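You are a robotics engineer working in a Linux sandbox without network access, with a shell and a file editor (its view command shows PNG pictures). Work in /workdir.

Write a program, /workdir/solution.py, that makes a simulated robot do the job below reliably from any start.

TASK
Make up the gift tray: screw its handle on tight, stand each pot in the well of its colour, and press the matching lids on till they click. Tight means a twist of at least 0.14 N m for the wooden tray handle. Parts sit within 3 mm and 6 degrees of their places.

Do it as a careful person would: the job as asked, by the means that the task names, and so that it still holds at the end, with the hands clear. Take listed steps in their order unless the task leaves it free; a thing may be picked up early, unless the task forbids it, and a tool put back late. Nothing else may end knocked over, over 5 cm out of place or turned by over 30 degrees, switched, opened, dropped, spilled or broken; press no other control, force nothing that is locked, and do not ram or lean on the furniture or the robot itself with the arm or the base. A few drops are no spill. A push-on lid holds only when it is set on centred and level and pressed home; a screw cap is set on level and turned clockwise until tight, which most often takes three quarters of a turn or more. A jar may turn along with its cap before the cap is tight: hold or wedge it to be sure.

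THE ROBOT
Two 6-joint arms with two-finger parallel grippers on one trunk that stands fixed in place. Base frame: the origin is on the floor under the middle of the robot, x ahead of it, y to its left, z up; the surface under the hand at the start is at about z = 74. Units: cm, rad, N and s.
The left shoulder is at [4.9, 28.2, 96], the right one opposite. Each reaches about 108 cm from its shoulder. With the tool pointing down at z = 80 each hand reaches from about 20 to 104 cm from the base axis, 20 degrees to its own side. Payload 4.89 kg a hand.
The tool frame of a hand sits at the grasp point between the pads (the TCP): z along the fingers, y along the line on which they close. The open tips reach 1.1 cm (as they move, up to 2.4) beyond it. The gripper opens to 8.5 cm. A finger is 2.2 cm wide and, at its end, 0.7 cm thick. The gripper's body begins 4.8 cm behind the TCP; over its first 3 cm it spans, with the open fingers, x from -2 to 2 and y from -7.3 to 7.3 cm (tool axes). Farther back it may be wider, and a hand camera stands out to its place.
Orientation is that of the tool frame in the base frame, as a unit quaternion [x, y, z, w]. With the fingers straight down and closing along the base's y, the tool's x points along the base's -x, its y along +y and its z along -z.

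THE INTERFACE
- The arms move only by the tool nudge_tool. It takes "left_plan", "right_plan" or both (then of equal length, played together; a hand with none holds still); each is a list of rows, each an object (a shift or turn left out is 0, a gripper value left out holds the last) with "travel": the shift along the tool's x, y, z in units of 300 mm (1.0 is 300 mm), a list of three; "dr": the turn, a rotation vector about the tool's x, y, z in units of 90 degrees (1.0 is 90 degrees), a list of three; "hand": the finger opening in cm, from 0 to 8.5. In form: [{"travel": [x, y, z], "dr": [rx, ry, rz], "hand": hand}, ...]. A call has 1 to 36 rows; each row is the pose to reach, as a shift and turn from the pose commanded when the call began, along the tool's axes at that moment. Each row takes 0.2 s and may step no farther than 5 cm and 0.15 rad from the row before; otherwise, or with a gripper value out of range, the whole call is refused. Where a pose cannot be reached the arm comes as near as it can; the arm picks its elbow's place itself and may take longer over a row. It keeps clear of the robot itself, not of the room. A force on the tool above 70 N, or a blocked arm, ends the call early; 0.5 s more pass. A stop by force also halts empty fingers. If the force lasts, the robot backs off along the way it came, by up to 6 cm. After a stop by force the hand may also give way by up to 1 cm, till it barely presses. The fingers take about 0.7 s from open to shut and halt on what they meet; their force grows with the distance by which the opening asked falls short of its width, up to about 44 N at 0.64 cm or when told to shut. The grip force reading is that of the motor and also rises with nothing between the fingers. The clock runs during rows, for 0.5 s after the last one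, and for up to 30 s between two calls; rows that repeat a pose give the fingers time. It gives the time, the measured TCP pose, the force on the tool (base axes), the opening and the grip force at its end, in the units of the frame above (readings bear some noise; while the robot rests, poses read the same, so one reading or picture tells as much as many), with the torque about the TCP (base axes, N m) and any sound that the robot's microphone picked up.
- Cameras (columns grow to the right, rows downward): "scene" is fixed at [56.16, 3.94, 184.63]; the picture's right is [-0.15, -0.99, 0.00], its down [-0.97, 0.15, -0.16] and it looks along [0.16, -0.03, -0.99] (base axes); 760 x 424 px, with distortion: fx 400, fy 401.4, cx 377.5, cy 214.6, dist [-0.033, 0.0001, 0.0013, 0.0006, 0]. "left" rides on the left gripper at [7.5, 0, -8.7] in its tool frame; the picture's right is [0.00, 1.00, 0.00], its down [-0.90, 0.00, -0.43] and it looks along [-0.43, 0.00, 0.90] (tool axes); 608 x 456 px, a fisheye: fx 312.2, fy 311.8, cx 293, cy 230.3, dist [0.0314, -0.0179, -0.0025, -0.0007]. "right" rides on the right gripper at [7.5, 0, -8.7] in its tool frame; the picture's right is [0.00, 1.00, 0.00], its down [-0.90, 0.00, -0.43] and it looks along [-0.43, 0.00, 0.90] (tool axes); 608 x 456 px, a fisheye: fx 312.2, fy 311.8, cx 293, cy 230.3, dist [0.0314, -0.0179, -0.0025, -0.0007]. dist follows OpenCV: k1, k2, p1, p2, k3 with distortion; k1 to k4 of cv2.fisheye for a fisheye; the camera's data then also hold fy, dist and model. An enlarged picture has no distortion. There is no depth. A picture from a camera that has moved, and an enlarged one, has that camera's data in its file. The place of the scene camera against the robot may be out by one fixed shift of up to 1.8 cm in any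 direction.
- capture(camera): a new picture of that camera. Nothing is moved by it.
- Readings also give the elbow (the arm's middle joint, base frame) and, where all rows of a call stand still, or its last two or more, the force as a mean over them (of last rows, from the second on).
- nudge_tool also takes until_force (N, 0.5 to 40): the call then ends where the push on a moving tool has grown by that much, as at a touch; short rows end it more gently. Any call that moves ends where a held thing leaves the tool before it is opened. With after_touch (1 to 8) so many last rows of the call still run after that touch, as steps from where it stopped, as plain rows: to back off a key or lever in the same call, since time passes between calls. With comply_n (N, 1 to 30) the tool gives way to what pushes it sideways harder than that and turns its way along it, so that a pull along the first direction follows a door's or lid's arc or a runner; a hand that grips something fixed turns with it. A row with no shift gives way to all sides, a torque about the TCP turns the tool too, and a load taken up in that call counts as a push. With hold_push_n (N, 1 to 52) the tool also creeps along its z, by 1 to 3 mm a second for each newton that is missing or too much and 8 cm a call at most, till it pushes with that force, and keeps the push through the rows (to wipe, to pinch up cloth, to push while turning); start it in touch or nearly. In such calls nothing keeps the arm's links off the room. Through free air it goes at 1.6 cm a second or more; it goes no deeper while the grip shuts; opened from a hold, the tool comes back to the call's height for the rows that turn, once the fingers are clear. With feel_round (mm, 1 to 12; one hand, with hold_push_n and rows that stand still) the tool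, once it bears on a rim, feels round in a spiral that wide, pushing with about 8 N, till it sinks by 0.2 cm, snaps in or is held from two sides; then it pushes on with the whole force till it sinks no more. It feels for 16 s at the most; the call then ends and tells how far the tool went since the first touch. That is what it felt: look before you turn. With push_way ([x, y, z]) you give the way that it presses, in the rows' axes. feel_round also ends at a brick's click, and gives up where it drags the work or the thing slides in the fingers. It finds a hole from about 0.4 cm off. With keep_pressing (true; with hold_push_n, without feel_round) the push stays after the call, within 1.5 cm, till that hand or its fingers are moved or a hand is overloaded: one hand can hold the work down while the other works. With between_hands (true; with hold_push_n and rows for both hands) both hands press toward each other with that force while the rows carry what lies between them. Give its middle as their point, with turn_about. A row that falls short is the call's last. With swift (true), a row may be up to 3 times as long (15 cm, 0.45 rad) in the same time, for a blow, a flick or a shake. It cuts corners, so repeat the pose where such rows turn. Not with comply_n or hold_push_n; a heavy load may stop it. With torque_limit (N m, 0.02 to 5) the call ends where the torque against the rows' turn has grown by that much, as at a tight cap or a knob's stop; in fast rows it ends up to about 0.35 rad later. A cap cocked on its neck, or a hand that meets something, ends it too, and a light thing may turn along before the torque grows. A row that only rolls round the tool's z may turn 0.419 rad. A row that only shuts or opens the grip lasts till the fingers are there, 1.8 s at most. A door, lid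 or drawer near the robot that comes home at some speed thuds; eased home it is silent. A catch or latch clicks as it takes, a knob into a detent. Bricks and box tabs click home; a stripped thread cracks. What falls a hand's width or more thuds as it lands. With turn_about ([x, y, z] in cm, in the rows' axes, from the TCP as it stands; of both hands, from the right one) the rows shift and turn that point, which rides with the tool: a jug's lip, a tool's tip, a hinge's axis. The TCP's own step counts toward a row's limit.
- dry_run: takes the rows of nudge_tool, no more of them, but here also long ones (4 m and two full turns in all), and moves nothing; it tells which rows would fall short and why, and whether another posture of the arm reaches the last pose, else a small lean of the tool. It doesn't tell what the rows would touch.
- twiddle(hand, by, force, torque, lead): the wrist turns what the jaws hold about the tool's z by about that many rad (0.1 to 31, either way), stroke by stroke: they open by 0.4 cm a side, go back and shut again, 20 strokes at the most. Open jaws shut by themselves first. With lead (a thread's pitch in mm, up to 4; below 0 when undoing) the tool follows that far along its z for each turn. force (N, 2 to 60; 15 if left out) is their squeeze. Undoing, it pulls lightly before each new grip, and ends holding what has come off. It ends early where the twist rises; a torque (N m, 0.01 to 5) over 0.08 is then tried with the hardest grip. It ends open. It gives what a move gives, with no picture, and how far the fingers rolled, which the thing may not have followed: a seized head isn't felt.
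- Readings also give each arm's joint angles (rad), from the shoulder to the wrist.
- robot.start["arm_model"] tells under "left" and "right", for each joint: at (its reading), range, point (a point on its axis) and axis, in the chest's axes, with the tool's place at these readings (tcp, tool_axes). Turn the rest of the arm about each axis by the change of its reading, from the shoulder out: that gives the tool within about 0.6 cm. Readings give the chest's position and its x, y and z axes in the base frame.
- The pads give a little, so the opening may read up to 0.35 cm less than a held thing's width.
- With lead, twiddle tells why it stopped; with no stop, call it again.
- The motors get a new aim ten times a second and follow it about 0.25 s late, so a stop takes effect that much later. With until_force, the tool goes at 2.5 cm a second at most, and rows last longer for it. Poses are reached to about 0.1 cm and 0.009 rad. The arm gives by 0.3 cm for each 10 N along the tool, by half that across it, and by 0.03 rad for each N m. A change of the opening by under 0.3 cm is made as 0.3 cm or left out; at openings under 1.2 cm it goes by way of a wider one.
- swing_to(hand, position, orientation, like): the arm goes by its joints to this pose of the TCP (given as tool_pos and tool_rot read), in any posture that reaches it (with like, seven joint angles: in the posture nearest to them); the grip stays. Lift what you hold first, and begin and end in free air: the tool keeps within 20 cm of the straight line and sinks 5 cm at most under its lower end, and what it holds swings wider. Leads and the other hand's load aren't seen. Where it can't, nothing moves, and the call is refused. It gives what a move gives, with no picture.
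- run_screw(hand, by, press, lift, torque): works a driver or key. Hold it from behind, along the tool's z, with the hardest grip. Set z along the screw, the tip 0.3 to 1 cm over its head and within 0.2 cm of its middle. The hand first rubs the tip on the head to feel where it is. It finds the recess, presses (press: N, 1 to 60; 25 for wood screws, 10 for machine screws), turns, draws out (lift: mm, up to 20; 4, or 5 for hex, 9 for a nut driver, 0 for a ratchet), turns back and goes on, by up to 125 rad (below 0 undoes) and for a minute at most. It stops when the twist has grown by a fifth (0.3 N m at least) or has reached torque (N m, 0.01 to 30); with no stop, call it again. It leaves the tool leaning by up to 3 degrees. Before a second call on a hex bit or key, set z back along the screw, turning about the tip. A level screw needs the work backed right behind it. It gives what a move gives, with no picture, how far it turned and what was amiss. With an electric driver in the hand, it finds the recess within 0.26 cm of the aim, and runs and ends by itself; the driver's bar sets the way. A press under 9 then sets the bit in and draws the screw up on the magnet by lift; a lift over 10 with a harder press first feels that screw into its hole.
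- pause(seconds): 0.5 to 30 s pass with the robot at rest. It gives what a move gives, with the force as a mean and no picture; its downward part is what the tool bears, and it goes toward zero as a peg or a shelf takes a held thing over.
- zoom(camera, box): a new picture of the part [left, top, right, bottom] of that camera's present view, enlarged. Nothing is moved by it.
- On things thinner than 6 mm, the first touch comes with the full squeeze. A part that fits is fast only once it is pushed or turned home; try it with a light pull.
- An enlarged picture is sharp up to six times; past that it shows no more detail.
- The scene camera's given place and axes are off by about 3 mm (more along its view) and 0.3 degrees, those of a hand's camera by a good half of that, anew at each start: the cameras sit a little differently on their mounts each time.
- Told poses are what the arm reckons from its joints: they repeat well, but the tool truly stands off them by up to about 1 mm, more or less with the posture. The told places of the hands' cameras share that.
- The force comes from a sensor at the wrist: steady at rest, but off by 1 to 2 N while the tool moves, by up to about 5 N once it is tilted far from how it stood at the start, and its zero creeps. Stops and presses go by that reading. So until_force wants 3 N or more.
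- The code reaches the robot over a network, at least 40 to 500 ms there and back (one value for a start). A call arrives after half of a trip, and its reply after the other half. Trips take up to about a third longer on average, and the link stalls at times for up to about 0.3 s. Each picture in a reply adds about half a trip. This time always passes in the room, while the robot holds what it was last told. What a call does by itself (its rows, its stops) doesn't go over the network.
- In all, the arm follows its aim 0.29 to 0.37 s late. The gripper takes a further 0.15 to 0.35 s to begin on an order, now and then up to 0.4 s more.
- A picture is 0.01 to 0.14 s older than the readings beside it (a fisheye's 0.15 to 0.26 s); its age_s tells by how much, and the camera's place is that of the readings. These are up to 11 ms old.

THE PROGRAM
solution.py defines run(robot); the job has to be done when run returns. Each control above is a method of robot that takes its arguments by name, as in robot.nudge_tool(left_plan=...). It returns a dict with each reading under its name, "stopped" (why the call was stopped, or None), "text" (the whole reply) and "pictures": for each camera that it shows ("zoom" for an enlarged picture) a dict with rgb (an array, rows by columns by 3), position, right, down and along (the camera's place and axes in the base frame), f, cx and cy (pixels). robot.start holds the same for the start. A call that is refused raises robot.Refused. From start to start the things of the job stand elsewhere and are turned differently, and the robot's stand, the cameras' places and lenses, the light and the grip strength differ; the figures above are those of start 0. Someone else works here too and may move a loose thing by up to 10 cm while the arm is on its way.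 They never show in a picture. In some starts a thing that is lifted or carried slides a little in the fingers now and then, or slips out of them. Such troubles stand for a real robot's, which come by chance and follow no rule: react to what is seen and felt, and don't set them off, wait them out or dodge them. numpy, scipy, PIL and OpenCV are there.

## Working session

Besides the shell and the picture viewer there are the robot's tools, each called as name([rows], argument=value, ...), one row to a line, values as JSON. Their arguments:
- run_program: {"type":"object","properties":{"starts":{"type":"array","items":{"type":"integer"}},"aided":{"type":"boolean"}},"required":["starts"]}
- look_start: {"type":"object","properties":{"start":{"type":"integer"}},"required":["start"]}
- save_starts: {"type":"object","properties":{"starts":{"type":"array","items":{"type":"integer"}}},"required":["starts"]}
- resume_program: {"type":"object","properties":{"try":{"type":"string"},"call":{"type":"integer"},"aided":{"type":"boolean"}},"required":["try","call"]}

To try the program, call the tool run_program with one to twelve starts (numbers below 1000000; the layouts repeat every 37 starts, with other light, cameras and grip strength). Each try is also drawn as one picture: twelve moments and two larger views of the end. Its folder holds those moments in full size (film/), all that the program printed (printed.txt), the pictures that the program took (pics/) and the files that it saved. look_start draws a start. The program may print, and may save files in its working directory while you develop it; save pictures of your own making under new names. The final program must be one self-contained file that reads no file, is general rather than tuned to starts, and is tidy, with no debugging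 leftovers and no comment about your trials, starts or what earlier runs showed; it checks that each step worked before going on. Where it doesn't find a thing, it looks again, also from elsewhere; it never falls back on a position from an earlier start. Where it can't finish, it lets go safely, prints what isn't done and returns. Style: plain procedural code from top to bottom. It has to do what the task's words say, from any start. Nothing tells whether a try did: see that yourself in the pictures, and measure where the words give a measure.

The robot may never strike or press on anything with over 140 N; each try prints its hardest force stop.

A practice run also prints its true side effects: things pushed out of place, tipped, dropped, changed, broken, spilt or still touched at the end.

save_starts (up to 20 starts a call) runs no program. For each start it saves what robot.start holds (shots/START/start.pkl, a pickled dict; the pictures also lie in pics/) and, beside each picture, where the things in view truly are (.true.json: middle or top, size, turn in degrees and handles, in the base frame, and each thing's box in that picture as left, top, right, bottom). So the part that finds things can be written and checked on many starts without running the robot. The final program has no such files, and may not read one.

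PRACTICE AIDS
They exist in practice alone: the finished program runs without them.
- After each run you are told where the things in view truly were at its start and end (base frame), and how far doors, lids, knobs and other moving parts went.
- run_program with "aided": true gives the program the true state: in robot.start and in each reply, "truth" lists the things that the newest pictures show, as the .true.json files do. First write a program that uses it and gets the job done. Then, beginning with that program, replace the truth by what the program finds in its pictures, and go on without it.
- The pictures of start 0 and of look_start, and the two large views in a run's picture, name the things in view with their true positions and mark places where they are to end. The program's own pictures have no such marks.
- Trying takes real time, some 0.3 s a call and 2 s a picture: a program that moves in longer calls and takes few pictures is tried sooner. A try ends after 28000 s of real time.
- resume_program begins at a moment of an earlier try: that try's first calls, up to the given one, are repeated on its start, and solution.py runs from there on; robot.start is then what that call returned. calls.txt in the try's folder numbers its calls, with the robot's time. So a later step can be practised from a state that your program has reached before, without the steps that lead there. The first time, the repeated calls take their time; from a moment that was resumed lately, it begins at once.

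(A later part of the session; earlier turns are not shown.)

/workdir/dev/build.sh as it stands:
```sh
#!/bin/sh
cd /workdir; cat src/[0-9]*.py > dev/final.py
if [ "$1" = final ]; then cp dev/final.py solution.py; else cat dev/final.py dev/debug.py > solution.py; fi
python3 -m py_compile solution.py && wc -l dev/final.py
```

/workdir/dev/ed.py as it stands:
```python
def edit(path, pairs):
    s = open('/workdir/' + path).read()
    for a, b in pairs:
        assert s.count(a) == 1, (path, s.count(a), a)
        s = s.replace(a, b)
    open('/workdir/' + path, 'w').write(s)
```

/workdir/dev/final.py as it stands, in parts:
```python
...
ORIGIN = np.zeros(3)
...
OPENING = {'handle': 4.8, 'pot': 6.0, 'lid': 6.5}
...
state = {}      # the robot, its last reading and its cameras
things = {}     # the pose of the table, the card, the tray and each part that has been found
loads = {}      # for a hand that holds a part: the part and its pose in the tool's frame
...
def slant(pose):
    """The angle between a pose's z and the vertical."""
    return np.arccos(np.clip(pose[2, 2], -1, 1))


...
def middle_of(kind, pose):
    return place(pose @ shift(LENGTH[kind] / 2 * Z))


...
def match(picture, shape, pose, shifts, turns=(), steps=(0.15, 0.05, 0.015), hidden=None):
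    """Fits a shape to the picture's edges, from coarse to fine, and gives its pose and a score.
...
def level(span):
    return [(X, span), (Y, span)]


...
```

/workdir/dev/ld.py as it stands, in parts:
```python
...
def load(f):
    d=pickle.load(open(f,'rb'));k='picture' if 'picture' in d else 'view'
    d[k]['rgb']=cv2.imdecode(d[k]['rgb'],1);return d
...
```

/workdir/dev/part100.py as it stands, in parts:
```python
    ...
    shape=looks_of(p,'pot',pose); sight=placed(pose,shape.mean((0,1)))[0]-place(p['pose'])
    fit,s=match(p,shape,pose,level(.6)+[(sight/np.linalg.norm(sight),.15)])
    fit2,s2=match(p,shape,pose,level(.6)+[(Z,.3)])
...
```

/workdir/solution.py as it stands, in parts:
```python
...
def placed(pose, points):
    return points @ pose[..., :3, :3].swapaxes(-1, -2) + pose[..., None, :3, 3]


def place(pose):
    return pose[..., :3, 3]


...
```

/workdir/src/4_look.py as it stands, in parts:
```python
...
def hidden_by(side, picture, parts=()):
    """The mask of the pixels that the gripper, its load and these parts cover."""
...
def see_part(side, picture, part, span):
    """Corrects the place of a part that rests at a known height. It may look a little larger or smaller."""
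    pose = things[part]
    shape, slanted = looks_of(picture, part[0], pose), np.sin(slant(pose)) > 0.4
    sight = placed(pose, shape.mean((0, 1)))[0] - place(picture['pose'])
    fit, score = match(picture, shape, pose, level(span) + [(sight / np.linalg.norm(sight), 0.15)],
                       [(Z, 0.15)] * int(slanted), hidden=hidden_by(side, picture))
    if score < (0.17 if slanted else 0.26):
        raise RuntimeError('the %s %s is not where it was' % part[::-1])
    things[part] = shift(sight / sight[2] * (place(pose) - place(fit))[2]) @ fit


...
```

View /workdir/tmp_a.jpg

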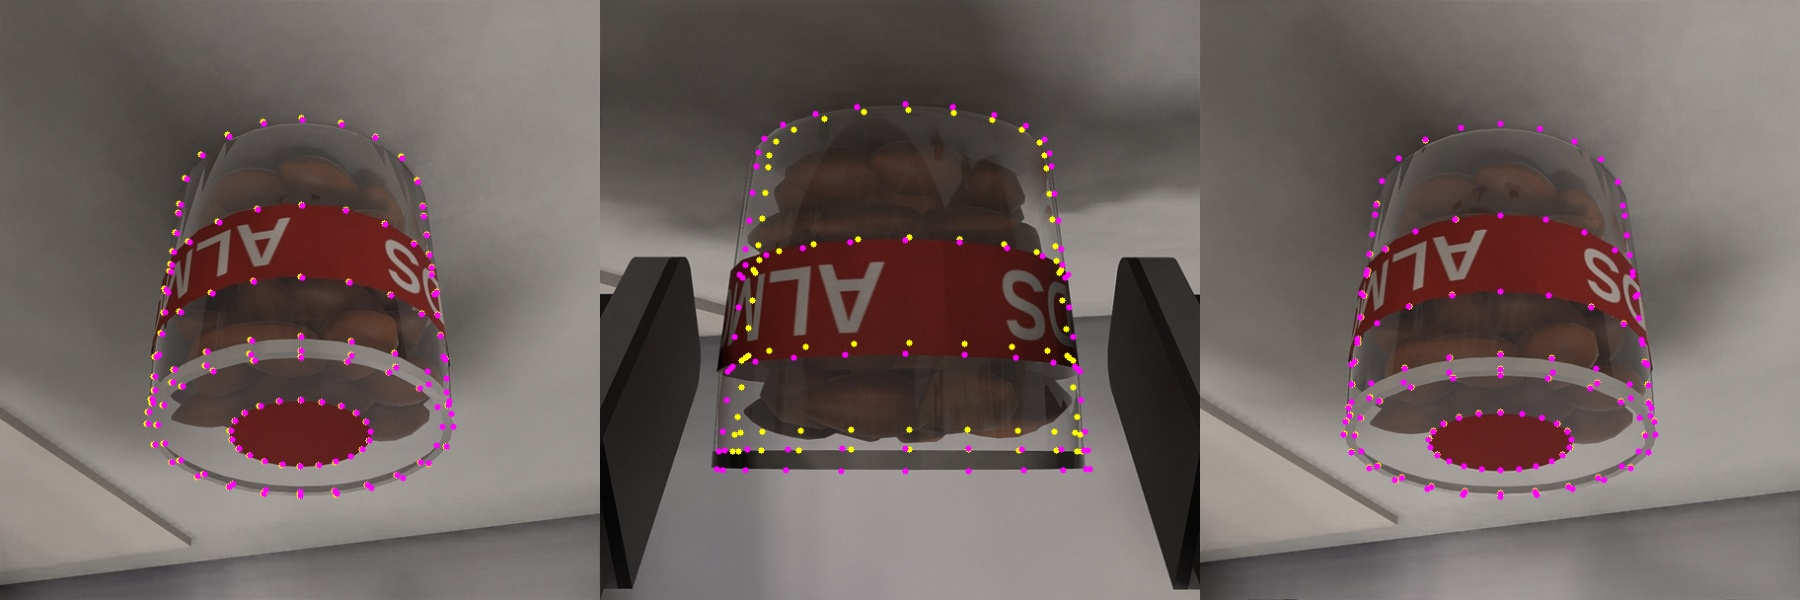

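```bash
cd /workdir && python - <<'E'
import sys; sys.path.insert(0,'dev')
from ed import edit
edit('src/4_look.py',[
('''    """Corrects the place of a part that rests at a known height. It may look a little larger or smaller."""''',
 '''    """Corrects the place of a part that rests at a known height. It may look a little off in size and height."""'''),
('''    sight = placed(pose, shape.mean((0, 1)))[0] - place(picture['pose'])
''','''    sight = placed(pose, shape.mean((0, 1)))[0] - place(picture['pose'])
    sight[2] = min(sight[2], -0.75 * np.linalg.norm(sight[:2]))
''')])
E
dev/build.sh final; sed -i "s/^    fit,s=match(p,shape,pose,level(.6)+\[(sight/    sight[2]=min(sight[2],-.75*np.linalg.norm(sight[:2]))\n&/" dev/part100.py; python dev/part100.py; awk 'length>120' solution.py | wc -l; sed -n '/^def looks_of/,/^# -----/p' solution.py
```

```text
1393 dev/final.py
232_zoom.json [94.63, 19.98, 84.61] 857.0 above 0.57 0.48 [105.83  15.78  74.09] 0.47 [105.84  15.78  74.1 ] ppc 53
235_zoom.json [94.57, 20.06, 78.36] 887.1 above 0.18 0.24 [106.48  15.64  73.98] 0.45 [105.86  15.83  74.2 ] ppc 68
283_zoom.json [94.51, 20.24, 83.71] 864.6 above 0.52 0.49 [105.84  15.8   74.1 ] 0.49 [105.8   15.81  74.13] ppc 55
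286_zoom.json [94.58, 20.09, 78.39] 886.5 above 0.18 0.45 [105.82  15.84  74.16] 0.45 [105.84  15.8   74.15] ppc 68
0
def looks_of(picture, kind, pose):
    """The shape by which a part shows. For a pot its top will do only where it stands and is seen from high above."""
    front, above = facing(picture, kind, middle_of(kind, pose), pose[:3, 2])
    if kind != 'pot' or slant(pose) < 0.4 and above > 0.8:
        return LOOKS[kind]
    strokes, marks = SKETCH[kind]
    return placed(np.linalg.inv(pose) @ front, strokes[(marks == 0) | (marks * above > 0.2)])


def see_part(side, picture, part, span):
    """Corrects the place of a part that rests at a known height. It may look a little off in size and height."""
    pose = things[part]
    shape, slanted = looks_of(picture, part[0], pose), np.sin(slant(pose)) > 0.4
    sight = placed(pose, shape.mean((0, 1)))[0] - place(picture['pose'])
    sight[2] = min(sight[2], -0.75 * np.linalg.norm(sight[:2]))
    fit, score = match(picture, shape, pose, level(span) + [(sight / np.linalg.norm(sight), 0.15)],
                       [(Z, 0.15)] * int(slanted), hidden=hidden_by(side, picture))
    if score < (0.17 if slanted else 0.26):
        raise RuntimeError('the %s %s is not where it was' % part[::-1])
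    things[part] = shift(sight / sight[2] * (place(pose) - place(fit))[2]) @ fit


def see_load(side, picture):
    """Corrects the pose of a held part if it has clearly sunk, slid or swung between the fingers."""
    part, held = loads[side]
    pose = tool(side) @ held
    shape = looks_of(picture, part[0], pose)
    x, y, z = tool(side)[:3, :3].T
    if part[0] == 'pot':
        squeezed = held[1, :3]
        shape = shape - (1 - (finger_gap(side) + 0.08) / 4.74) * np.multiply.outer(shape @ squeezed, squeezed)
    span, swing = (2.0, 0.55) if part == HANDLE else (1.1, 0.3)
    sliding = [(x, span), (y, 0.1), (z, span)]
    fits = [match(picture, shape, pose, [(x, 0.05), (y, 0.1)], steps=(0.05, 0.015)),
            match(picture, shape, pose, [(Z, span), (y, 0.1)]),
            match(picture, shape, pose, sliding),
            match(picture, shape, pose, sliding, [(y, swing)])]
    pose, score = fits[np.argmax([score - doubt for (_, score), doubt in zip(fits, (0, 0.05, 0.09, 0.17))])]
    if score < 0.22:
        raise RuntimeError('the %s %s is not seen between the fingers' % part[::-1])
    loads[side] = part, np.linalg.inv(tool(side)) @ pose

# ---------------------------------------------------------------- planning
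```

```bash
cd /workdir && python - <<'E'
import sys; sys.path.insert(0,'dev')
from ed import edit
edit('src/4_look.py',[
('''    sight = placed(pose, shape.mean((0, 1)))[0] - place(picture['pose'])
    sight[2] = min(sight[2], -0.75 * np.linalg.norm(sight[:2]))
    fit, score = match(picture, shape, pose, level(span) + [(sight / np.linalg.norm(sight), 0.15)],
                       [(Z, 0.15)] * int(slanted), hidden=hidden_by(side, picture))
    if score < (0.17 if slanted else 0.26):
        raise RuntimeError('the %s %s is not where it was' % part[::-1])
''','''    fit, score = match(picture, shape, pose, level(span) + [(Z, 0.15)], [(Z, 0.15)] * int(slanted),
                       hidden=hidden_by(side, picture))
    if score < (0.17 if slanted else 0.26):
        raise RuntimeError('the %s %s is not where it was' % part[::-1])
    sight = placed(fit, shape.mean((0, 1)))[0] - place(picture['pose'])
    sight[2] = min(sight[2], -0.75 * np.linalg.norm(sight[:2]))
''')])
E
dev/build.sh final; cp old/solution_037.py dev/old37.py; cat > dev/parttest2.py <<'E'
import sys,glob,pickle,re,numpy as np,collections,cv2
sys.path.insert(0,'/workdir/dev'); import final as N, old37 as O
from final import *
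from multiprocessing import Pool
fs=sorted(glob.glob('runs/02[89]*/m*_see_part.pk')+glob.glob('runs/03[0356]*/m*_see_part.pk'))
def one(f):
    d=pickle.load(open(f,'rb')); p=d['picture']; side=p['side']
    part=[k for k,v in d['things'].items() if not isinstance(k,str) and np.allclose(v,d['pose'])]
    if not part: return
    part=part[0]; pose=d['pose']
    if hash(f)%3 and d['score']>0.36 and part[0]!='handle': return
    p=dict(p,rgb=cv2.imdecode(p['rgb'],1)); hand=d['tools'][side]; o=[]
    for F in (O,N):
        F.loads.clear(); F.loads.update(d['loads']); F.things.clear(); F.things.update(d['things'])
        F.state.update(reading={side+'_tool_pos':place(hand),side+'_tool_rot':Rotation.from_matrix(hand[:3,:3]).as_quat(),side+'_finger_gap':5.4 if d['loads'] else OPENING[part[0]]},offset={side:ORIGIN})
        m=F.match; sc=[]
        def mm(*a,**k):
            r=m(*a,**k); sc.append(r[1]); return r
        F.match=mm
        try: F.see_part(side,p,part,0.9 if d['loads'] else 0.6 if hand[2,3]<79 else 1.8); ok=1
        except RuntimeError: ok=0
        F.match=m; o.append((ok,sc[0],*middle_of(part[0],F.things[part])[:2]))
    return f,part[0],slant(pose),np.array(o)
res=[r for r in Pool(2).map(one,fs,8) if r]
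for kind in ('pot','lid','handle'):
    R=[r for r in res if r[1]==kind]; o=np.array([r[3] for r in R]); both=o[:,:,0].all(1); dd=np.linalg.norm(o[:,0,2:]-o[:,1,2:],axis=1)
    print(kind,len(R),'both ok',both.sum(),'diff mean %.3f 95%% %.3f max %.2f'%(dd[both].mean(),np.percentile(dd[both],95),dd[both].max()),'min score old %.2f new %.2f'%tuple(o[both][:,:,1].min(0)),'both refuse',(~o[:,:,0].any(1)).sum(),'their max',o[~o[:,:,0].any(1)][:,:,1].max(0,initial=0).round(2))
    for r,b,x in zip(R,both,dd):
        if r[3][0,0]!=r[3][1,0] or b and x>0.12: print('   ',r[0][5:],'slant %.2f'%r[2],r[3].round(2).tolist())
E
time python dev/parttest2.py
```

```text
1393 dev/final.py
pot 301 both ok 298 diff mean 0.014 95% 0.027 max 0.34 min score old 0.29 new 0.33 both refuse 3 their max [0.05 0.05]
    033_start85/m0177_083_see_part.pk slant 1.08 [[1.0, 0.32, 93.5, -0.33], [1.0, 0.35, 93.66, -0.49]]
    033_start85/m0317_135_see_part.pk slant 1.00 [[1.0, 0.38, 75.45, -1.21], [1.0, 0.4, 75.58, -0.99]]
    033_start88/m0180_083_see_part.pk slant 1.07 [[1.0, 0.29, 88.81, 1.91], [1.0, 0.4, 88.79, 1.57]]
    033_start89/m0254_125_see_part.pk slant 1.51 [[1.0, 0.34, 64.93, 0.53], [1.0, 0.33, 64.92, 0.74]]
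    035_start63/m0245_106_see_part.pk slant 0.00 [[1.0, 0.46, 106.38, 15.73], [1.0, 0.46, 106.06, 15.85]]
lid 212 both ok 211 diff mean 0.008 95% 0.016 max 0.03 min score old 0.45 new 0.44 both refuse 1 their max [0.02 0.05]
handle 273 both ok 268 diff mean 0.046 95% 0.260 max 0.67 min score old 0.41 new 0.42 both refuse 5 their max [0.11 0.11]
    033_start87/m0143_076_see_part.pk slant 0.00 [[1.0, 0.62, 81.84, -9.23], [1.0, 0.62, 81.98, -9.51]]
    033_start87/m0146_077_see_part.pk slant 0.00 [[1.0, 0.61, 81.88, -9.37], [1.0, 0.62, 81.95, -9.52]]
    033_start89/m0143_076_see_part.pk slant 0.00 [[1.0, 0.61, 76.22, -4.8], [1.0, 0.6, 76.3, -4.95]]
    033_start89/m0146_077_see_part.pk slant 0.00 [[1.0, 0.61, 76.24, -4.8], [1.0, 0.61, 76.31, -4.92]]
    036_start126/m0243_124_see_part.pk slant 0.00 [[1.0, 0.56, 80.83, -0.68], [1.0, 0.69, 80.69, -0.89]]
    036_start126/m0246_125_see_part.pk slant 0.00 [[1.0, 0.57, 80.85, -0.72], [1.0, 0.66, 80.7, -0.91]]
    036_start126/m0339_181_see_part.pk slant 0.00 [[1.0, 0.43, 81.01, -1.45], [1.0, 0.59, 80.84, -1.4]]
    036_start126/m0552_289_see_part.pk slant 0.00 [[1.0, 0.57, 80.81, -0.87], [1.0, 0.66, 80.67, -1.06]]
    036_start126/m0555_290_see_part.pk slant 0.00 [[1.0, 0.57, 80.81, -0.92], [1.0, 0.68, 80.65, -1.14]]
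    036_start130/m0237_124_see_part.pk slant 0.00 [[1.0, 0.53, 84.19, -10.91], [1.0, 0.61, 84.29, -10.62]]
    036_start130/m0240_125_see_part.pk slant 0.00 [[1.0, 0.5, 84.17, -10.93], [1.0, 0.63, 84.26, -10.64]]
    036_start130/m0315_165_see_part.pk slant 0.00 [[1.0, 0.46, 84.89, -11.53], [1.0, 0.6, 84.66, -11.42]]
    036_start130/m0318_166_see_part.pk slant 0.00 [[1.0, 0.47, 84.48, -11.35], [1.0, 0.6, 84.65, -11.44]]
    036_start130/m0470_247_see_part.pk slant 0.00 [[1.0, 0.47, 84.38, -11.41], [1.0, 0.65, 84.49, -11.49]]
    036_start130/m0473_248_see_part.pk slant 0.00 [[1.0, 0.51, 84.38, -11.41], [1.0, 0.59, 84.28, -11.33]]
    036_start49/m0164_083_see_part.pk slant 0.00 [[1.0, 0.46, 85.84, 3.35], [1.0, 0.59, 85.98, 3.29]]
    036_start49/m0167_084_see_part.pk slant 0.00 [[1.0, 0.45, 85.84, 3.35], [1.0, 0.61, 85.99, 3.31]]
    036_start49/m0240_124_see_part.pk slant 0.00 [[1.0, 0.46, 85.68, 3.47], [1.0, 0.62, 86.01, 3.4]]
    036_start49/m0243_125_see_part.pk slant 0.00 [[1.0, 0.43, 85.34, 3.5], [1.0, 0.63, 86.0, 3.38]]
    036_start49/m0335_167_see_part.pk slant 0.00 [[1.0, 0.42, 86.18, 3.31], [1.0, 0.56, 86.03, 3.38]]
    036_start49/m0338_168_see_part.pk slant 0.00 [[1.0, 0.46, 85.58, 3.51], [1.0, 0.62, 86.0, 3.38]]
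    036_start49/m0508_251_see_part.pk slant 0.00 [[1.0, 0.43, 86.0, 3.24], [1.0, 0.59, 85.81, 3.31]]
    036_start49/m0511_252_see_part.pk slant 0.00 [[1.0, 0.45, 85.48, 3.41], [1.0, 0.6, 85.79, 3.29]]
    036_start55/m0275_126_see_part.pk slant 0.00 [[1.0, 0.41, 86.69, 7.72], [1.0, 0.58, 86.96, 7.68]]
    036_start55/m0353_167_see_part.pk slant 0.00 [[1.0, 0.46, 87.11, 7.81], [1.0, 0.62, 86.85, 7.75]]
    036_start55/m0356_168_see_part.pk slant 0.00 [[1.0, 0.43, 86.36, 7.66], [1.0, 0.61, 86.78, 7.73]]
    036_start55/m0536_251_see_part.pk slant 0.00 [[1.0, 0.51, 86.4, 7.6], [1.0, 0.67, 86.54, 7.42]]
    036_start55/m0539_252_see_part.pk slant 0.00 [[1.0, 0.49, 86.38, 7.66], [1.0, 0.65, 86.55, 7.42]]
    036_start57/m0272_126_see_part.pk slant 0.00 [[1.0, 0.45, 86.09, -6.73], [1.0, 0.62, 85.89, -6.59]]
    036_start57/m0399_172_see_part.pk slant 0.00 [[1.0, 0.47, 85.65, -6.38], [1.0, 0.64, 85.88, -6.55]]
    036_start57/m0597_258_see_part.pk slant 0.00 [[1.0, 0.48, 85.46, -6.28], [1.0, 0.66, 85.65, -6.4]]
    036_start60/m0376_162_see_part.pk slant 0.00 [[1.0, 0.43, 85.61, 10.71], [1.0, 0.63, 85.8, 10.71]]
    036_start60/m0379_163_see_part.pk slant 0.00 [[1.0, 0.45, 86.02, 10.7], [1.0, 0.62, 85.75, 10.72]]
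real	4m12.030s
user	7m40.280s
sys	0m30.186s
```

```bash
cd /workdir && cmp solution.py dev/final.py && cp solution.py old/solution_039.py && awk 'length>120' solution.py | wc -l && ls -d runs/* | sed 's/.*_start//' | sort -nu | tr '\n' ' '
```

```text
0
0 1 2 3 4 5 6 7 8 9 10 11 12 13 14 15 16 17 18 19 20 21 22 23 24 25 26 27 28 29 30 31 32 33 34 35 36 37 38 39 40 41 42 43 44 45 46 47 48 49 50 51 52 53 54 55 56 57 60 63 64 65 74 75 76 77 78 79 80 81 82 83 84 85 86 87 88 89 90 100 101 111 123 126 130 
```

run_program(starts=[68,137,205,207,208,210,224,229,233,237,241,249], aided=false)

```text
start 68: the program ran to its end; ended at 1130 s after 484 calls; force stops 0; side effects: none; picture: runs/039_start68/film.png
truly, at the start (base frame, cm): wooden gift tray middle [85.5, 3.5, 75.7], turned -90.0 degrees; red band pot middle [85.5, 20.4, 76.1], turned -154.0 degrees; blue band pot middle [76.4, 28.0, 76.1], turned 81.0 degrees; yellow band pot middle [94.3, 38.8, 76.1], turned -28.0 degrees; purple band pot middle [73.5, 40.2, 76.1], turned -4.0 degrees; green band pot middle [105.0, 31.8, 76.1], turned 73.0 degrees; orange band pot middle [69.4, 29.1, 76.1], turned 89.0 degrees; white band pot middle [95.9, 23.6, 76.1], turned -143.0 degrees; black band pot middle [86.2, 31.4, 76.1], turned 5.0 degrees; red pot lid middle [79.7, -31.6, 74.6], turned 16.0 degrees; blue pot lid middle [74.3, -14.1, 74.6], turned 65.0 degrees; yellow pot lid middle [66.6, 6.7, 74.6], turned -30.0 degrees; purple pot lid middle [70.0, -24.2, 74.6], turned 56.0 degrees; green pot lid middle [98.2, -29.0, 74.6], turned 55.0 degrees; orange pot lid middle [67.0, -3.5, 74.6], turned -17.0 degrees; white pot lid middle [68.9, -33.8, 74.6], turned -156.0 degrees
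truly, at the end (base frame, cm): wooden gift tray middle [85.4, 3.6, 75.7], turned -90.0 degrees; red band pot middle [76.9, 3.6, 76.8], turned 98.0 degrees; blue band pot middle [79.3, -2.4, 76.8], turned 105.0 degrees; yellow band pot middle [85.5, -4.8, 76.8], turned 58.0 degrees; purple band pot middle [91.4, -2.3, 76.8], turned 105.0 degrees; green band pot middle [93.8, 3.5, 76.8], turned 65.0 degrees; orange band pot middle [91.4, 9.4, 76.8], turned 133.0 degrees; white band pot middle [85.5, 12.0, 76.8], turned -76.0 degrees; black band pot middle [79.5, 9.6, 76.8], turned -59.0 degrees; red pot lid middle [76.9, 3.6, 78.6], turned -16.0 degrees; blue pot lid middle [79.3, -2.4, 78.6], turned 13.0 degrees; yellow pot lid middle [85.5, -4.8, 78.6], turned 0.0 degrees; purple pot lid middle [91.4, -2.3, 78.6], turned -129.0 degrees; green pot lid middle [93.8, 3.5, 78.6], turned 48.0 degrees; orange pot lid middle [91.4, 9.4, 78.6], turned -157.0 degrees; white pot lid middle [85.5, 12.0, 78.6], turned -27.0 degrees
The gift tray is made up.

start 137: the program ran to its end; ended at 1407 s after 519 calls; force stops 0; side effects: none; picture: runs/039_start137/film.png
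truly, at the start (base frame, cm): wooden gift tray middle [82.2, -12.4, 75.7], turned -87.0 degrees; red band pot middle [106.0, 15.8, 76.1], turned -33.0 degrees; blue band pot middle [62.5, -4.6, 76.1], turned 100.0 degrees; yellow band pot middle [88.9, 11.9, 76.1], turned -33.0 degrees; purple band pot middle [66.4, 5.3, 76.1], turned -144.0 degrees; green band pot middle [72.9, 28.6, 76.1], turned 11.0 degrees; orange band pot middle [64.5, 17.9, 76.1], turned 56.0 degrees; white band pot middle [79.6, 9.1, 76.1], turned -94.0 degrees; black band pot middle [62.5, -12.1, 76.1], turned -29.0 degrees; red pot lid middle [93.2, -30.5, 74.6], turned 87.0 degrees; blue pot lid middle [71.8, -30.8, 74.6], turned -69.0 degrees; yellow pot lid middle [79.1, -51.0, 74.6], turned 28.0 degrees; purple pot lid middle [80.7, -31.8, 74.6], turned 114.0 degrees; green pot lid middle [63.6, -24.5, 74.6], turned 170.0 degrees; orange pot lid middle [105.5, -44.5, 74.6], turned -159.0 degrees; white pot lid middle [63.6, -47.3, 74.6], turned 8.0 degrees
truly, at the end (base frame, cm): wooden gift tray middle [82.0, -12.4, 75.7], turned -87.0 degrees; blue band pot middle [76.2, -18.6, 76.8], turned 52.0 degrees; yellow band pot middle [82.3, -20.8, 76.8], turned -26.0 degrees; purple band pot middle [88.2, -18.0, 76.8], turned 159.0 degrees; green band pot middle [90.5, -11.9, 76.8], turned 41.0 degrees; orange band pot middle [87.7, -6.1, 76.8], turned -9.0 degrees; white band pot middle [81.6, -3.9, 76.8], turned -155.0 degrees; black band pot middle [75.8, -6.7, 76.8], turned -50.0 degrees; red pot lid middle [73.6, -12.8, 78.6], turned 42.0 degrees; blue pot lid middle [76.2, -18.6, 78.6], turned -95.0 degrees; yellow pot lid middle [82.3, -20.8, 78.6], turned 2.0 degrees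; purple pot lid middle [88.2, -18.0, 78.6], turned -115.0 degrees; green pot lid middle [90.5, -11.9, 78.6], turned 101.0 degrees; orange pot lid middle [87.7, -6.1, 78.6], turned 131.0 degrees; white pot lid middle [81.6, -3.9, 78.6], turned -5.0 degrees; black pot lid middle [75.8, -6.7, 78.6], turned -67.0 degrees
The gift tray is made up.

start 205: the program ran to its end; ended at 1250 s after 506 calls; force stops 0; side effects: none; picture: runs/039_start205/film.png
truly, at the start (base frame, cm): wooden gift tray middle [85.5, -6.5, 75.7], turned -90.0 degrees; red band pot middle [85.7, 30.1, 76.1], turned -105.0 degrees; blue band pot middle [68.0, -0.2, 76.1], turned -72.0 degrees; yellow band pot middle [82.7, 21.1, 76.1], turned -85.0 degrees; purple band pot middle [72.1, 20.6, 76.1], turned 101.0 degrees; green band pot middle [70.4, 33.3, 76.1], turned 7.0 degrees; orange band pot middle [73.6, 12.2, 76.1], turned 14.0 degrees; white band pot middle [92.6, 11.7, 76.1], turned -179.0 degrees; black band pot middle [84.9, 11.3, 76.1], turned 107.0 degrees; red pot lid middle [69.8, -36.4, 74.6], turned -178.0 degrees; blue pot lid middle [68.1, -44.8, 74.6], turned 168.0 degrees; yellow pot lid middle [97.0, -25.0, 74.6], turned 113.0 degrees; purple pot lid middle [98.5, -34.5, 74.6], turned -165.0 degrees; green pot lid middle [68.8, -28.0, 74.6], turned 172.0 degrees; orange pot lid middle [67.3, -16.5, 74.6], turned 157.0 degrees; white pot lid middle [77.2, -40.5, 74.6], turned -93.0 degrees
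truly, at the end (base frame, cm): wooden gift tray middle [87.6, -11.1, 75.7], turned -96.0 degrees; red band pot middle [79.2, -10.3, 76.8], turned -163.0 degrees; blue band pot middle [80.9, -16.5, 76.8], turned 85.0 degrees; yellow band pot middle [86.7, -19.6, 76.8], turned -103.0 degrees; purple band pot middle [93.0, -17.7, 76.8], turned 101.0 degrees; green band pot middle [96.0, -11.9, 76.8], turned 29.0 degrees; orange band pot middle [94.1, -5.8, 76.8], turned -40.0 degrees; white band pot middle [88.4, -2.7, 76.8], turned -176.0 degrees; black band pot middle [82.3, -4.5, 76.8], turned 37.0 degrees; red pot lid middle [79.2, -10.3, 78.6], turned 168.0 degrees; blue pot lid middle [80.9, -16.5, 78.6], turned 110.0 degrees; yellow pot lid middle [86.7, -19.6, 78.6], turned 175.0 degrees; purple pot lid middle [93.0, -17.7, 78.6], turned -146.0 degrees; green pot lid middle [96.0, -11.9, 78.6], turned 91.0 degrees; orange pot lid middle [94.1, -5.8, 78.6], turned -152.0 degrees; white pot lid middle [88.5, -2.7, 78.6], turned -115.0 degrees
Trouble: the purple pot is not seen between the fingers
The gift tray is made up.

start 207: the program ran to its end; ended at 1108 s after 480 calls; force stops 0; side effects: none; picture: runs/039_start207/film.png
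truly, at the start (base frame, cm): wooden gift tray middle [82.5, 8.0, 75.7], turned -89.0 degrees; red band pot middle [92.8, 35.6, 76.1], turned 98.0 degrees; blue band pot middle [72.0, 41.3, 76.1], turned -148.0 degrees; yellow band pot middle [84.4, 37.5, 76.1], turned -91.0 degrees; purple band pot middle [64.2, 40.7, 76.1], turned 155.0 degrees; green band pot middle [80.6, 44.9, 76.1], turned -118.0 degrees; orange band pot middle [74.6, 30.5, 76.1], turned -120.0 degrees; white band pot middle [84.6, 27.5, 76.1], turned -103.0 degrees; black band pot middle [65.7, 21.3, 76.1], turned -3.0 degrees; red pot lid middle [64.7, 2.0, 74.6], turned 89.0 degrees; blue pot lid middle [63.6, 9.4, 74.6], turned 172.0 degrees; yellow pot lid middle [93.4, -13.9, 74.6], turned -140.0 degrees; purple pot lid middle [87.5, -23.1, 74.6], turned -88.0 degrees; green pot lid middle [65.7, -9.8, 74.6], turned -59.0 degrees; orange pot lid middle [79.2, -18.7, 74.6], turned 151.0 degrees; white pot lid middle [68.6, -22.9, 74.6], turned -142.0 degrees
truly, at the end (base frame, cm): wooden gift tray middle [82.6, 8.1, 75.7], turned -89.0 degrees; red band pot middle [74.0, 8.0, 76.8], turned 32.0 degrees; blue band pot middle [76.7, 2.1, 76.8], turned 153.0 degrees; yellow band pot middle [82.7, -0.3, 76.8], turned -11.0 degrees; purple band pot middle [88.7, 2.3, 76.8], turned 172.0 degrees; green band pot middle [91.0, 8.2, 76.8], turned 166.0 degrees; orange band pot middle [88.5, 14.1, 76.8], turned -24.0 degrees; white band pot middle [82.4, 16.5, 76.8], turned -166.0 degrees; black band pot middle [76.5, 13.9, 76.8], turned -58.0 degrees; red pot lid middle [74.0, 8.0, 78.6], turned 38.0 degrees; blue pot lid middle [76.7, 2.1, 78.6], turned -147.0 degrees; yellow pot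 lid middle [82.7, -0.3, 78.6], turned -131.0 degrees; purple pot lid middle [88.7, 2.3, 78.6], turned -23.0 degrees; green pot lid middle [91.0, 8.2, 78.6], turned -38.0 degrees; orange pot lid middle [88.5, 14.1, 78.6], turned 171.0 degrees; white pot lid middle [82.4, 16.5, 78.6], turned 59.0 degrees
The gift tray is made up.

start 208: the program ran to its end; ended at 1112 s after 450 calls; force stops 0; side effects: none; picture: runs/039_start208/film.png
truly, at the start (base frame, cm): wooden gift tray middle [85.3, 10.7, 75.7], turned -85.0 degrees; red band pot middle [82.9, 44.0, 76.1], turned -54.0 degrees; blue band pot middle [63.8, 1.8, 76.1], turned 16.0 degrees; yellow band pot middle [84.1, 31.1, 76.1], turned -46.0 degrees; purple band pot middle [64.6, 16.3, 76.1], turned -69.0 degrees; green band pot middle [97.7, 35.0, 76.1], turned -156.0 degrees; orange band pot middle [70.0, 46.2, 76.1], turned -65.0 degrees; white band pot middle [65.0, 35.9, 76.1], turned 25.0 degrees; black band pot middle [74.2, 28.9, 76.1], turned -90.0 degrees; red pot lid middle [65.0, -20.4, 74.6], turned 164.0 degrees; blue pot lid middle [89.0, -11.2, 74.6], turned 148.0 degrees; yellow pot lid middle [102.8, -21.6, 74.6], turned 45.0 degrees; purple pot lid middle [80.3, -9.1, 74.6], turned -95.0 degrees; green pot lid middle [64.5, -8.5, 74.6], turned -145.0 degrees; orange pot lid middle [87.0, -20.5, 74.6], turned -62.0 degrees; white pot lid middle [65.1, -29.2, 74.6], turned -48.0 degrees
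truly, at the end (base frame, cm): wooden gift tray middle [85.4, 10.6, 75.7], turned -85.0 degrees; red band pot middle [77.0, 9.9, 76.8], turned -126.0 degrees; blue band pot middle [79.9, 4.2, 76.8], turned -24.0 degrees; yellow band pot middle [86.0, 2.1, 76.8], turned -6.0 degrees; purple band pot middle [91.8, 5.2, 76.8], turned -32.0 degrees; green band pot middle [93.9, 11.3, 76.8], turned 157.0 degrees; orange band pot middle [90.8, 17.1, 76.8], turned 19.0 degrees; white band pot middle [84.7, 19.0, 76.8], turned -38.0 degrees; black band pot middle [78.9, 16.0, 76.8], turned -149.0 degrees; red pot lid middle [77.0, 9.9, 78.6], turned -175.0 degrees; blue pot lid middle [79.9, 4.2, 78.6], turned -132.0 degrees; yellow pot lid middle [86.0, 2.1, 78.6], turned 58.0 degrees; purple pot lid middle [91.8, 5.2, 78.6], turned -154.0 degrees; green pot lid middle [93.9, 11.3, 78.6], turned -120.0 degrees; orange pot lid middle [90.8, 17.1, 78.6], turned -61.0 degrees; white pot lid middle [84.7, 19.0, 78.6], turned -111.0 degrees
The gift tray is made up.

start 210: the program ran to its end; ended at 1160 s after 497 calls; force stops 0; side effects: none; picture: runs/039_start210/film.png
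truly, at the start (base frame, cm): wooden gift tray middle [84.5, 6.9, 75.7], turned 9.0 degrees; red band pot middle [74.8, 35.8, 76.1], turned 179.0 degrees; blue band pot middle [78.5, 26.4, 76.1], turned -24.0 degrees; yellow band pot middle [82.0, 35.3, 76.1], turned -53.0 degrees; purple band pot middle [65.7, 31.7, 76.1], turned 114.0 degrees; green band pot middle [81.8, 46.9, 76.1], turned -170.0 degrees; orange band pot middle [97.9, 41.8, 76.1], turned 76.0 degrees; white band pot middle [94.3, 26.2, 76.1], turned 16.0 degrees; black band pot middle [63.9, 17.4, 76.1], turned 94.0 degrees; red pot lid middle [64.8, -19.9, 74.6], turned -130.0 degrees; blue pot lid middle [63.4, 2.8, 74.6], turned 92.0 degrees; yellow pot lid middle [96.1, -27.1, 74.6], turned -134.0 degrees; purple pot lid middle [84.1, -23.0, 74.6], turned -170.0 degrees; green pot lid middle [64.0, -9.0, 74.6], turned 165.0 degrees; orange pot lid middle [78.8, -13.7, 74.6], turned 173.0 degrees; white pot lid middle [65.7, -30.8, 74.6], turned -91.0 degrees
truly, at the end (base frame, cm): wooden gift tray middle [84.7, 7.0, 75.7], turned 9.0 degrees; red band pot middle [86.1, -1.2, 76.8], turned 132.0 degrees; blue band pot middle [91.6, 2.1, 76.8], turned 110.0 degrees; yellow band pot middle [93.0, 8.3, 76.8], turned -40.0 degrees; purple band pot middle [89.7, 13.8, 76.8], turned 63.0 degrees; green band pot middle [83.4, 15.3, 76.8], turned -142.0 degrees; orange band pot middle [77.9, 12.1, 76.8], turned 5.0 degrees; white band pot middle [76.3, 5.8, 76.8], turned 12.0 degrees; black band pot middle [79.7, 0.2, 76.8], turned 36.0 degrees; red pot lid middle [86.1, -1.2, 78.6], turned 155.0 degrees; blue pot lid middle [91.6, 2.1, 78.6], turned -99.0 degrees; yellow pot lid middle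 [93.0, 8.3, 78.6], turned -32.0 degrees; purple pot lid middle [89.7, 13.8, 78.6], turned -169.0 degrees; green pot lid middle [83.4, 15.3, 78.6], turned -62.0 degrees; orange pot lid middle [77.9, 12.1, 78.6], turned 126.0 degrees; white pot lid middle [76.3, 5.8, 78.6], turned -122.0 degrees
The gift tray is made up.

start 224: the program ran to its end; ended at 1162 s after 517 calls; force stops 0; side effects: none; picture: runs/039_start224/film.png
truly, at the start (base frame, cm): wooden gift tray middle [83.0, -1.1, 75.7], turned -89.0 degrees; red band pot middle [65.2, 27.1, 76.1], turned -129.0 degrees; blue band pot middle [61.5, 16.6, 76.1], turned 111.0 degrees; yellow band pot middle [88.1, 21.5, 76.1], turned -101.0 degrees; purple band pot middle [65.1, 4.5, 76.1], turned 73.0 degrees; green band pot middle [68.3, 38.7, 76.1], turned 80.0 degrees; orange band pot middle [69.9, 18.5, 76.1], turned -1.0 degrees; white band pot middle [77.8, 19.7, 76.1], turned 117.0 degrees; black band pot middle [76.4, 32.6, 76.1], turned 82.0 degrees; red pot lid middle [67.1, -21.8, 74.6], turned -152.0 degrees; blue pot lid middle [91.0, -19.7, 74.6], turned -29.0 degrees; yellow pot lid middle [80.3, -19.8, 74.6], turned -148.0 degrees; purple pot lid middle [81.8, -31.6, 74.6], turned 32.0 degrees; green pot lid middle [65.6, -9.7, 74.6], turned -103.0 degrees; orange pot lid middle [97.4, -30.2, 74.6], turned 31.0 degrees; white pot lid middle [73.2, -36.4, 74.6], turned 10.0 degrees
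truly, at the end (base frame, cm): wooden gift tray middle [83.0, -1.1, 75.7], turned -89.0 degrees; red band pot middle [74.6, -1.0, 76.8], turned -136.0 degrees; blue band pot middle [77.1, -7.0, 76.8], turned 64.0 degrees; yellow band pot middle [83.1, -9.4, 76.8], turned -137.0 degrees; purple band pot middle [89.0, -6.9, 76.8], turned 38.0 degrees; green band pot middle [91.4, -1.0, 76.8], turned 129.0 degrees; orange band pot middle [88.9, 4.9, 76.8], turned -43.0 degrees; white band pot middle [83.0, 7.3, 76.8], turned -166.0 degrees; black band pot middle [77.1, 4.9, 76.8], turned 11.0 degrees; red pot lid middle [74.6, -1.0, 78.6], turned 167.0 degrees; blue pot lid middle [77.1, -7.0, 78.6], turned -101.0 degrees; yellow pot lid middle [83.1, -9.4, 78.6], turned -162.0 degrees; purple pot lid middle [89.0, -6.9, 78.6], turned 74.0 degrees; green pot lid middle [91.4, -1.0, 78.6], turned 161.0 degrees; orange pot lid middle [88.9, 4.9, 78.6], turned 16.0 degrees; white pot lid middle [83.0, 7.3, 78.6], turned 131.0 degrees
Trouble: the white lid slipped out of the fingers
The gift tray is made up.

start 229: the program ran to its end; ended at 1192 s after 524 calls; force stops 0; side effects: none; picture: runs/039_start229/film.png
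truly, at the start (base frame, cm): wooden gift tray middle [73.0, -10.8, 75.7], turned -93.0 degrees; red band pot middle [92.8, 20.2, 76.1], turned -14.0 degrees; blue band pot middle [79.7, 25.8, 76.1], turned 135.0 degrees; yellow band pot middle [79.4, 6.5, 76.1], turned -75.0 degrees; purple band pot middle [71.0, 26.2, 76.1], turned 147.0 degrees; green band pot middle [72.6, 9.4, 76.1], turned -180.0 degrees; orange band pot middle [88.2, 10.1, 76.1], turned 3.0 degrees; white band pot middle [91.4, 0.4, 76.1], turned 7.0 degrees; black band pot middle [74.5, 17.3, 76.1], turned 174.0 degrees; red pot lid middle [66.8, -39.1, 74.6], turned -95.0 degrees; blue pot lid middle [91.4, -25.7, 74.6], turned -2.0 degrees; yellow pot lid middle [87.4, -33.0, 74.6], turned 88.0 degrees; purple pot lid middle [98.7, -40.9, 74.6], turned 86.0 degrees; green pot lid middle [78.2, -31.4, 74.6], turned 151.0 degrees; orange pot lid middle [66.1, -48.4, 74.6], turned -156.0 degrees; white pot lid middle [85.5, -41.1, 74.6], turned 146.0 degrees
truly, at the end (base frame, cm): wooden gift tray middle [73.1, -10.8, 75.7], turned -93.0 degrees; red band pot middle [64.7, -10.3, 76.8], turned -87.0 degrees; blue band pot middle [66.8, -16.4, 76.8], turned 169.0 degrees; yellow band pot middle [72.7, -19.3, 76.8], turned -53.0 degrees; purple band pot middle [78.9, -17.1, 76.8], turned -179.0 degrees; green band pot middle [81.6, -11.1, 76.8], turned 170.0 degrees; orange band pot middle [79.3, -5.2, 76.8], turned 109.0 degrees; white band pot middle [73.5, -2.4, 76.8], turned -91.0 degrees; black band pot middle [67.4, -4.6, 76.8], turned 146.0 degrees; red pot lid middle [64.7, -10.3, 78.6], turned -101.0 degrees; blue pot lid middle [66.8, -16.4, 78.6], turned -48.0 degrees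; yellow pot lid middle [72.7, -19.3, 78.6], turned 82.0 degrees; purple pot lid middle [78.9, -17.1, 78.6], turned 113.0 degrees; green pot lid middle [81.6, -11.1, 78.6], turned 108.0 degrees; orange pot lid middle [79.3, -5.2, 78.6], turned -174.0 degrees; white pot lid middle [73.5, -2.4, 78.6], turned 120.0 degrees
Trouble: the purple lid is not where it was
The gift tray is made up.

start 233: the program ran to its end; ended at 1074 s after 470 calls; force stops 0; side effects: none; picture: runs/039_start233/film.png
truly, at the start (base frame, cm): wooden gift tray middle [84.8, 0.3, 75.7], turned -97.0 degrees; red band pot middle [81.8, 27.5, 76.1], turned -109.0 degrees; blue band pot middle [91.0, 35.1, 76.1], turned 75.0 degrees; yellow band pot middle [65.1, 16.0, 76.1], turned 73.0 degrees; purple band pot middle [66.2, 35.9, 76.1], turned 88.0 degrees; green band pot middle [75.6, 36.0, 76.1], turned 77.0 degrees; orange band pot middle [63.4, 23.9, 76.1], turned -73.0 degrees; white band pot middle [101.0, 26.2, 76.1], turned 61.0 degrees; black band pot middle [65.4, 6.5, 76.1], turned -28.0 degrees; red pot lid middle [80.2, -31.9, 74.6], turned -33.0 degrees; blue pot lid middle [85.4, -22.7, 74.6], turned 172.0 degrees; yellow pot lid middle [96.0, -39.1, 74.6], turned -7.0 degrees; purple pot lid middle [84.9, -40.9, 74.6], turned 101.0 degrees; green pot lid middle [70.0, -19.2, 74.6], turned 93.0 degrees; orange pot lid middle [78.1, -21.5, 74.6], turned -90.0 degrees; white pot lid middle [94.4, -25.7, 74.6], turned -47.0 degrees
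truly, at the end (base frame, cm): wooden gift tray middle [84.7, 0.4, 75.7], turned -96.0 degrees; red band pot middle [76.4, 1.4, 76.8], turned -162.0 degrees; blue band pot middle [78.2, -4.9, 76.8], turned 98.0 degrees; yellow band pot middle [83.8, -8.1, 76.8], turned -177.0 degrees; purple band pot middle [89.9, -6.3, 76.8], turned 94.0 degrees; green band pot middle [93.2, -0.6, 76.8], turned -176.0 degrees; orange band pot middle [91.4, 5.6, 76.8], turned 19.0 degrees; white band pot middle [85.7, 8.8, 76.8], turned -44.0 degrees; black band pot middle [79.5, 6.9, 76.8], turned -73.0 degrees; red pot lid middle [76.4, 1.4, 78.6], turned -70.0 degrees; blue pot lid middle [78.2, -4.9, 78.6], turned 143.0 degrees; yellow pot lid middle [83.8, -8.1, 78.6], turned 41.0 degrees; purple pot lid middle [89.9, -6.3, 78.6], turned -171.0 degrees; green pot lid middle [93.2, -0.6, 78.6], turned -52.0 degrees; orange pot lid middle [91.4, 5.6, 78.6], turned -111.0 degrees; white pot lid middle [85.7, 8.8, 78.6], turned -104.0 degrees
The gift tray is made up.

start 237: the program ran to its end; ended at 1071 s after 461 calls; force stops 0; side effects: none; picture: runs/039_start237/film.png
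truly, at the start (base frame, cm): wooden gift tray middle [80.5, -1.5, 75.7], turned -90.0 degrees; red band pot middle [84.2, 17.8, 76.1], turned -32.0 degrees; blue band pot middle [64.0, -5.5, 76.1], turned 175.0 degrees; yellow band pot middle [61.9, 13.3, 76.1], turned -4.0 degrees; purple band pot middle [67.8, 37.7, 76.1], turned 169.0 degrees; green band pot middle [72.9, 20.8, 76.1], turned 96.0 degrees; orange band pot middle [63.8, 26.4, 76.1], turned -124.0 degrees; white band pot middle [80.6, 28.2, 76.1], turned -145.0 degrees; black band pot middle [78.2, 36.8, 76.1], turned -7.0 degrees; red pot lid middle [85.0, -40.5, 74.6], turned 109.0 degrees; blue pot lid middle [98.8, -25.0, 74.6], turned 171.0 degrees; yellow pot lid middle [75.6, -19.0, 74.6], turned -167.0 degrees; purple pot lid middle [85.6, -28.8, 74.6], turned 174.0 degrees; green pot lid middle [62.8, -18.0, 74.6], turned -97.0 degrees; orange pot lid middle [65.8, -26.0, 74.6], turned 168.0 degrees; white pot lid middle [87.4, -19.9, 74.6], turned -116.0 degrees
truly, at the end (base frame, cm): wooden gift tray middle [80.4, -1.6, 75.7], turned -91.0 degrees; red band pot middle [71.9, -1.4, 76.8], turned -40.0 degrees; blue band pot middle [74.3, -7.5, 76.8], turned 151.0 degrees; yellow band pot middle [80.3, -10.3, 76.8], turned -29.0 degrees; purple band pot middle [86.3, -7.8, 76.8], turned 147.0 degrees; green band pot middle [89.0, -1.7, 76.8], turned 99.0 degrees; orange band pot middle [86.4, 4.2, 76.8], turned -44.0 degrees; white band pot middle [80.5, 6.8, 76.8], turned 153.0 degrees; black band pot middle [74.6, 4.4, 76.8], turned -72.0 degrees; red pot lid middle [71.9, -1.4, 78.6], turned 84.0 degrees; blue pot lid middle [74.3, -7.5, 78.6], turned 133.0 degrees; yellow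 pot lid middle [80.3, -10.3, 78.6], turned 144.0 degrees; purple pot lid middle [86.3, -7.8, 78.6], turned -147.0 degrees; green pot lid middle [89.0, -1.7, 78.6], turned 125.0 degrees; orange pot lid middle [86.4, 4.2, 78.6], turned -133.0 degrees; white pot lid middle [80.5, 6.8, 78.6], turned -153.0 degrees
The gift tray is made up.

start 241: the program ran to its end; ended at 1020 s after 465 calls; force stops 0; side effects: none; picture: runs/039_start241/film.png
truly, at the start (base frame, cm): wooden gift tray middle [83.9, -11.1, 75.7], turned -94.0 degrees; red band pot middle [66.2, 26.3, 76.1], turned 131.0 degrees; blue band pot middle [64.6, 1.5, 76.1], turned -115.0 degrees; yellow band pot middle [93.6, 8.5, 76.1], turned -64.0 degrees; purple band pot middle [64.6, 18.6, 76.1], turned 97.0 degrees; green band pot middle [74.2, 20.6, 76.1], turned 69.0 degrees; orange band pot middle [87.8, 26.7, 76.1], turned -71.0 degrees; white band pot middle [80.7, 10.7, 76.1], turned 64.0 degrees; black band pot middle [72.1, 9.5, 76.1], turned 11.0 degrees; red pot lid middle [67.2, -39.0, 74.6], turned 56.0 degrees; blue pot lid middle [83.8, -32.2, 74.6], turned -177.0 degrees; yellow pot lid middle [64.6, -12.5, 74.6], turned -60.0 degrees; purple pot lid middle [93.2, -31.0, 74.6], turned 69.0 degrees; green pot lid middle [74.2, -30.6, 74.6], turned 175.0 degrees; orange pot lid middle [76.0, -38.9, 74.6], turned -177.0 degrees; white pot lid middle [73.4, -49.8, 74.6], turned 93.0 degrees
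truly, at the end (base frame, cm): wooden gift tray middle [83.9, -11.2, 75.7], turned -94.0 degrees; red band pot middle [75.5, -10.4, 76.8], turned 115.0 degrees; blue band pot middle [77.4, -16.6, 76.8], turned -31.0 degrees; yellow band pot middle [83.2, -19.7, 76.8], turned -68.0 degrees; purple band pot middle [89.3, -17.6, 76.8], turned 29.0 degrees; green band pot middle [92.4, -11.8, 76.8], turned 65.0 degrees; orange band pot middle [90.2, -5.7, 76.8], turned 141.0 degrees; white band pot middle [84.5, -2.8, 76.8], turned 61.0 degrees; black band pot middle [78.5, -4.7, 76.8], turned 52.0 degrees; red pot lid middle [75.5, -10.4, 78.6], turned 21.0 degrees; blue pot lid middle [77.4, -16.6, 78.6], turned 139.0 degrees; yellow pot lid middle [83.2, -19.7, 78.6], turned -36.0 degrees; purple pot lid middle [89.3, -17.6, 78.6], turned 69.0 degrees; green pot lid middle [92.4, -11.8, 78.6], turned 116.0 degrees; orange pot lid middle [90.2, -5.7, 78.6], turned -140.0 degrees; white pot lid middle [84.5, -2.8, 78.6], turned 77.0 degrees
The gift tray is made up.

start 249: the program ran to its end; ended at 1237 s after 577 calls; force stops 0; side effects: none; picture: runs/039_start249/film.png
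truly, at the start (base frame, cm): wooden gift tray middle [89.4, 15.6, 75.7], turned -90.0 degrees; red band pot middle [89.0, 32.5, 76.1], turned 164.0 degrees; blue band pot middle [74.1, 41.6, 76.1], turned 32.0 degrees; yellow band pot middle [97.8, 49.9, 76.1], turned -35.0 degrees; purple band pot middle [70.1, 17.4, 76.1], turned -31.0 degrees; green band pot middle [74.2, 50.3, 76.1], turned -179.0 degrees; orange band pot middle [65.1, 45.4, 76.1], turned -26.0 degrees; white band pot middle [97.1, 34.6, 76.1], turned 11.0 degrees; black band pot middle [71.5, 31.7, 76.1], turned 71.0 degrees; red pot lid middle [78.9, -13.2, 74.6], turned -22.0 degrees; blue pot lid middle [98.5, -8.1, 74.6], turned -86.0 degrees; yellow pot lid middle [100.7, -21.4, 74.6], turned -40.0 degrees; purple pot lid middle [71.5, 5.3, 74.6], turned -164.0 degrees; green pot lid middle [75.9, -3.4, 74.6], turned 125.0 degrees; orange pot lid middle [89.8, -4.3, 74.6], turned 44.0 degrees; white pot lid middle [69.5, -16.8, 74.6], turned -77.0 degrees
truly, at the end (base frame, cm): wooden gift tray middle [89.4, 15.7, 75.7], turned -90.0 degrees; red band pot middle [80.9, 15.7, 76.8], turned 60.0 degrees; blue band pot middle [83.3, 9.8, 76.8], turned 4.0 degrees; yellow band pot middle [89.4, 7.2, 76.8], turned -27.0 degrees; purple band pot middle [95.4, 9.7, 76.8], turned 114.0 degrees; green band pot middle [98.0, 15.6, 76.8], turned 172.0 degrees; orange band pot middle [95.4, 21.6, 76.8], turned 10.0 degrees; white band pot middle [89.5, 24.0, 76.8], turned 75.0 degrees; black band pot middle [83.5, 21.7, 76.8], turned 14.0 degrees; red pot lid middle [80.9, 15.7, 78.6], turned -54.0 degrees; blue pot lid middle [83.3, 9.8, 78.6], turned -114.0 degrees; yellow pot lid middle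 [89.4, 7.2, 78.6], turned -24.0 degrees; purple pot lid middle [95.4, 9.7, 78.6], turned -120.0 degrees; green pot lid middle [98.0, 15.6, 78.6], turned -174.0 degrees; orange pot lid middle [95.4, 21.6, 78.6], turned 42.0 degrees; white pot lid middle [89.5, 24.0, 78.6], turned 139.0 degrees
Trouble: the wooden handle slipped out of the fingers
Trouble: the white lid slipped out of the fingers
The gift tray is made up.
```

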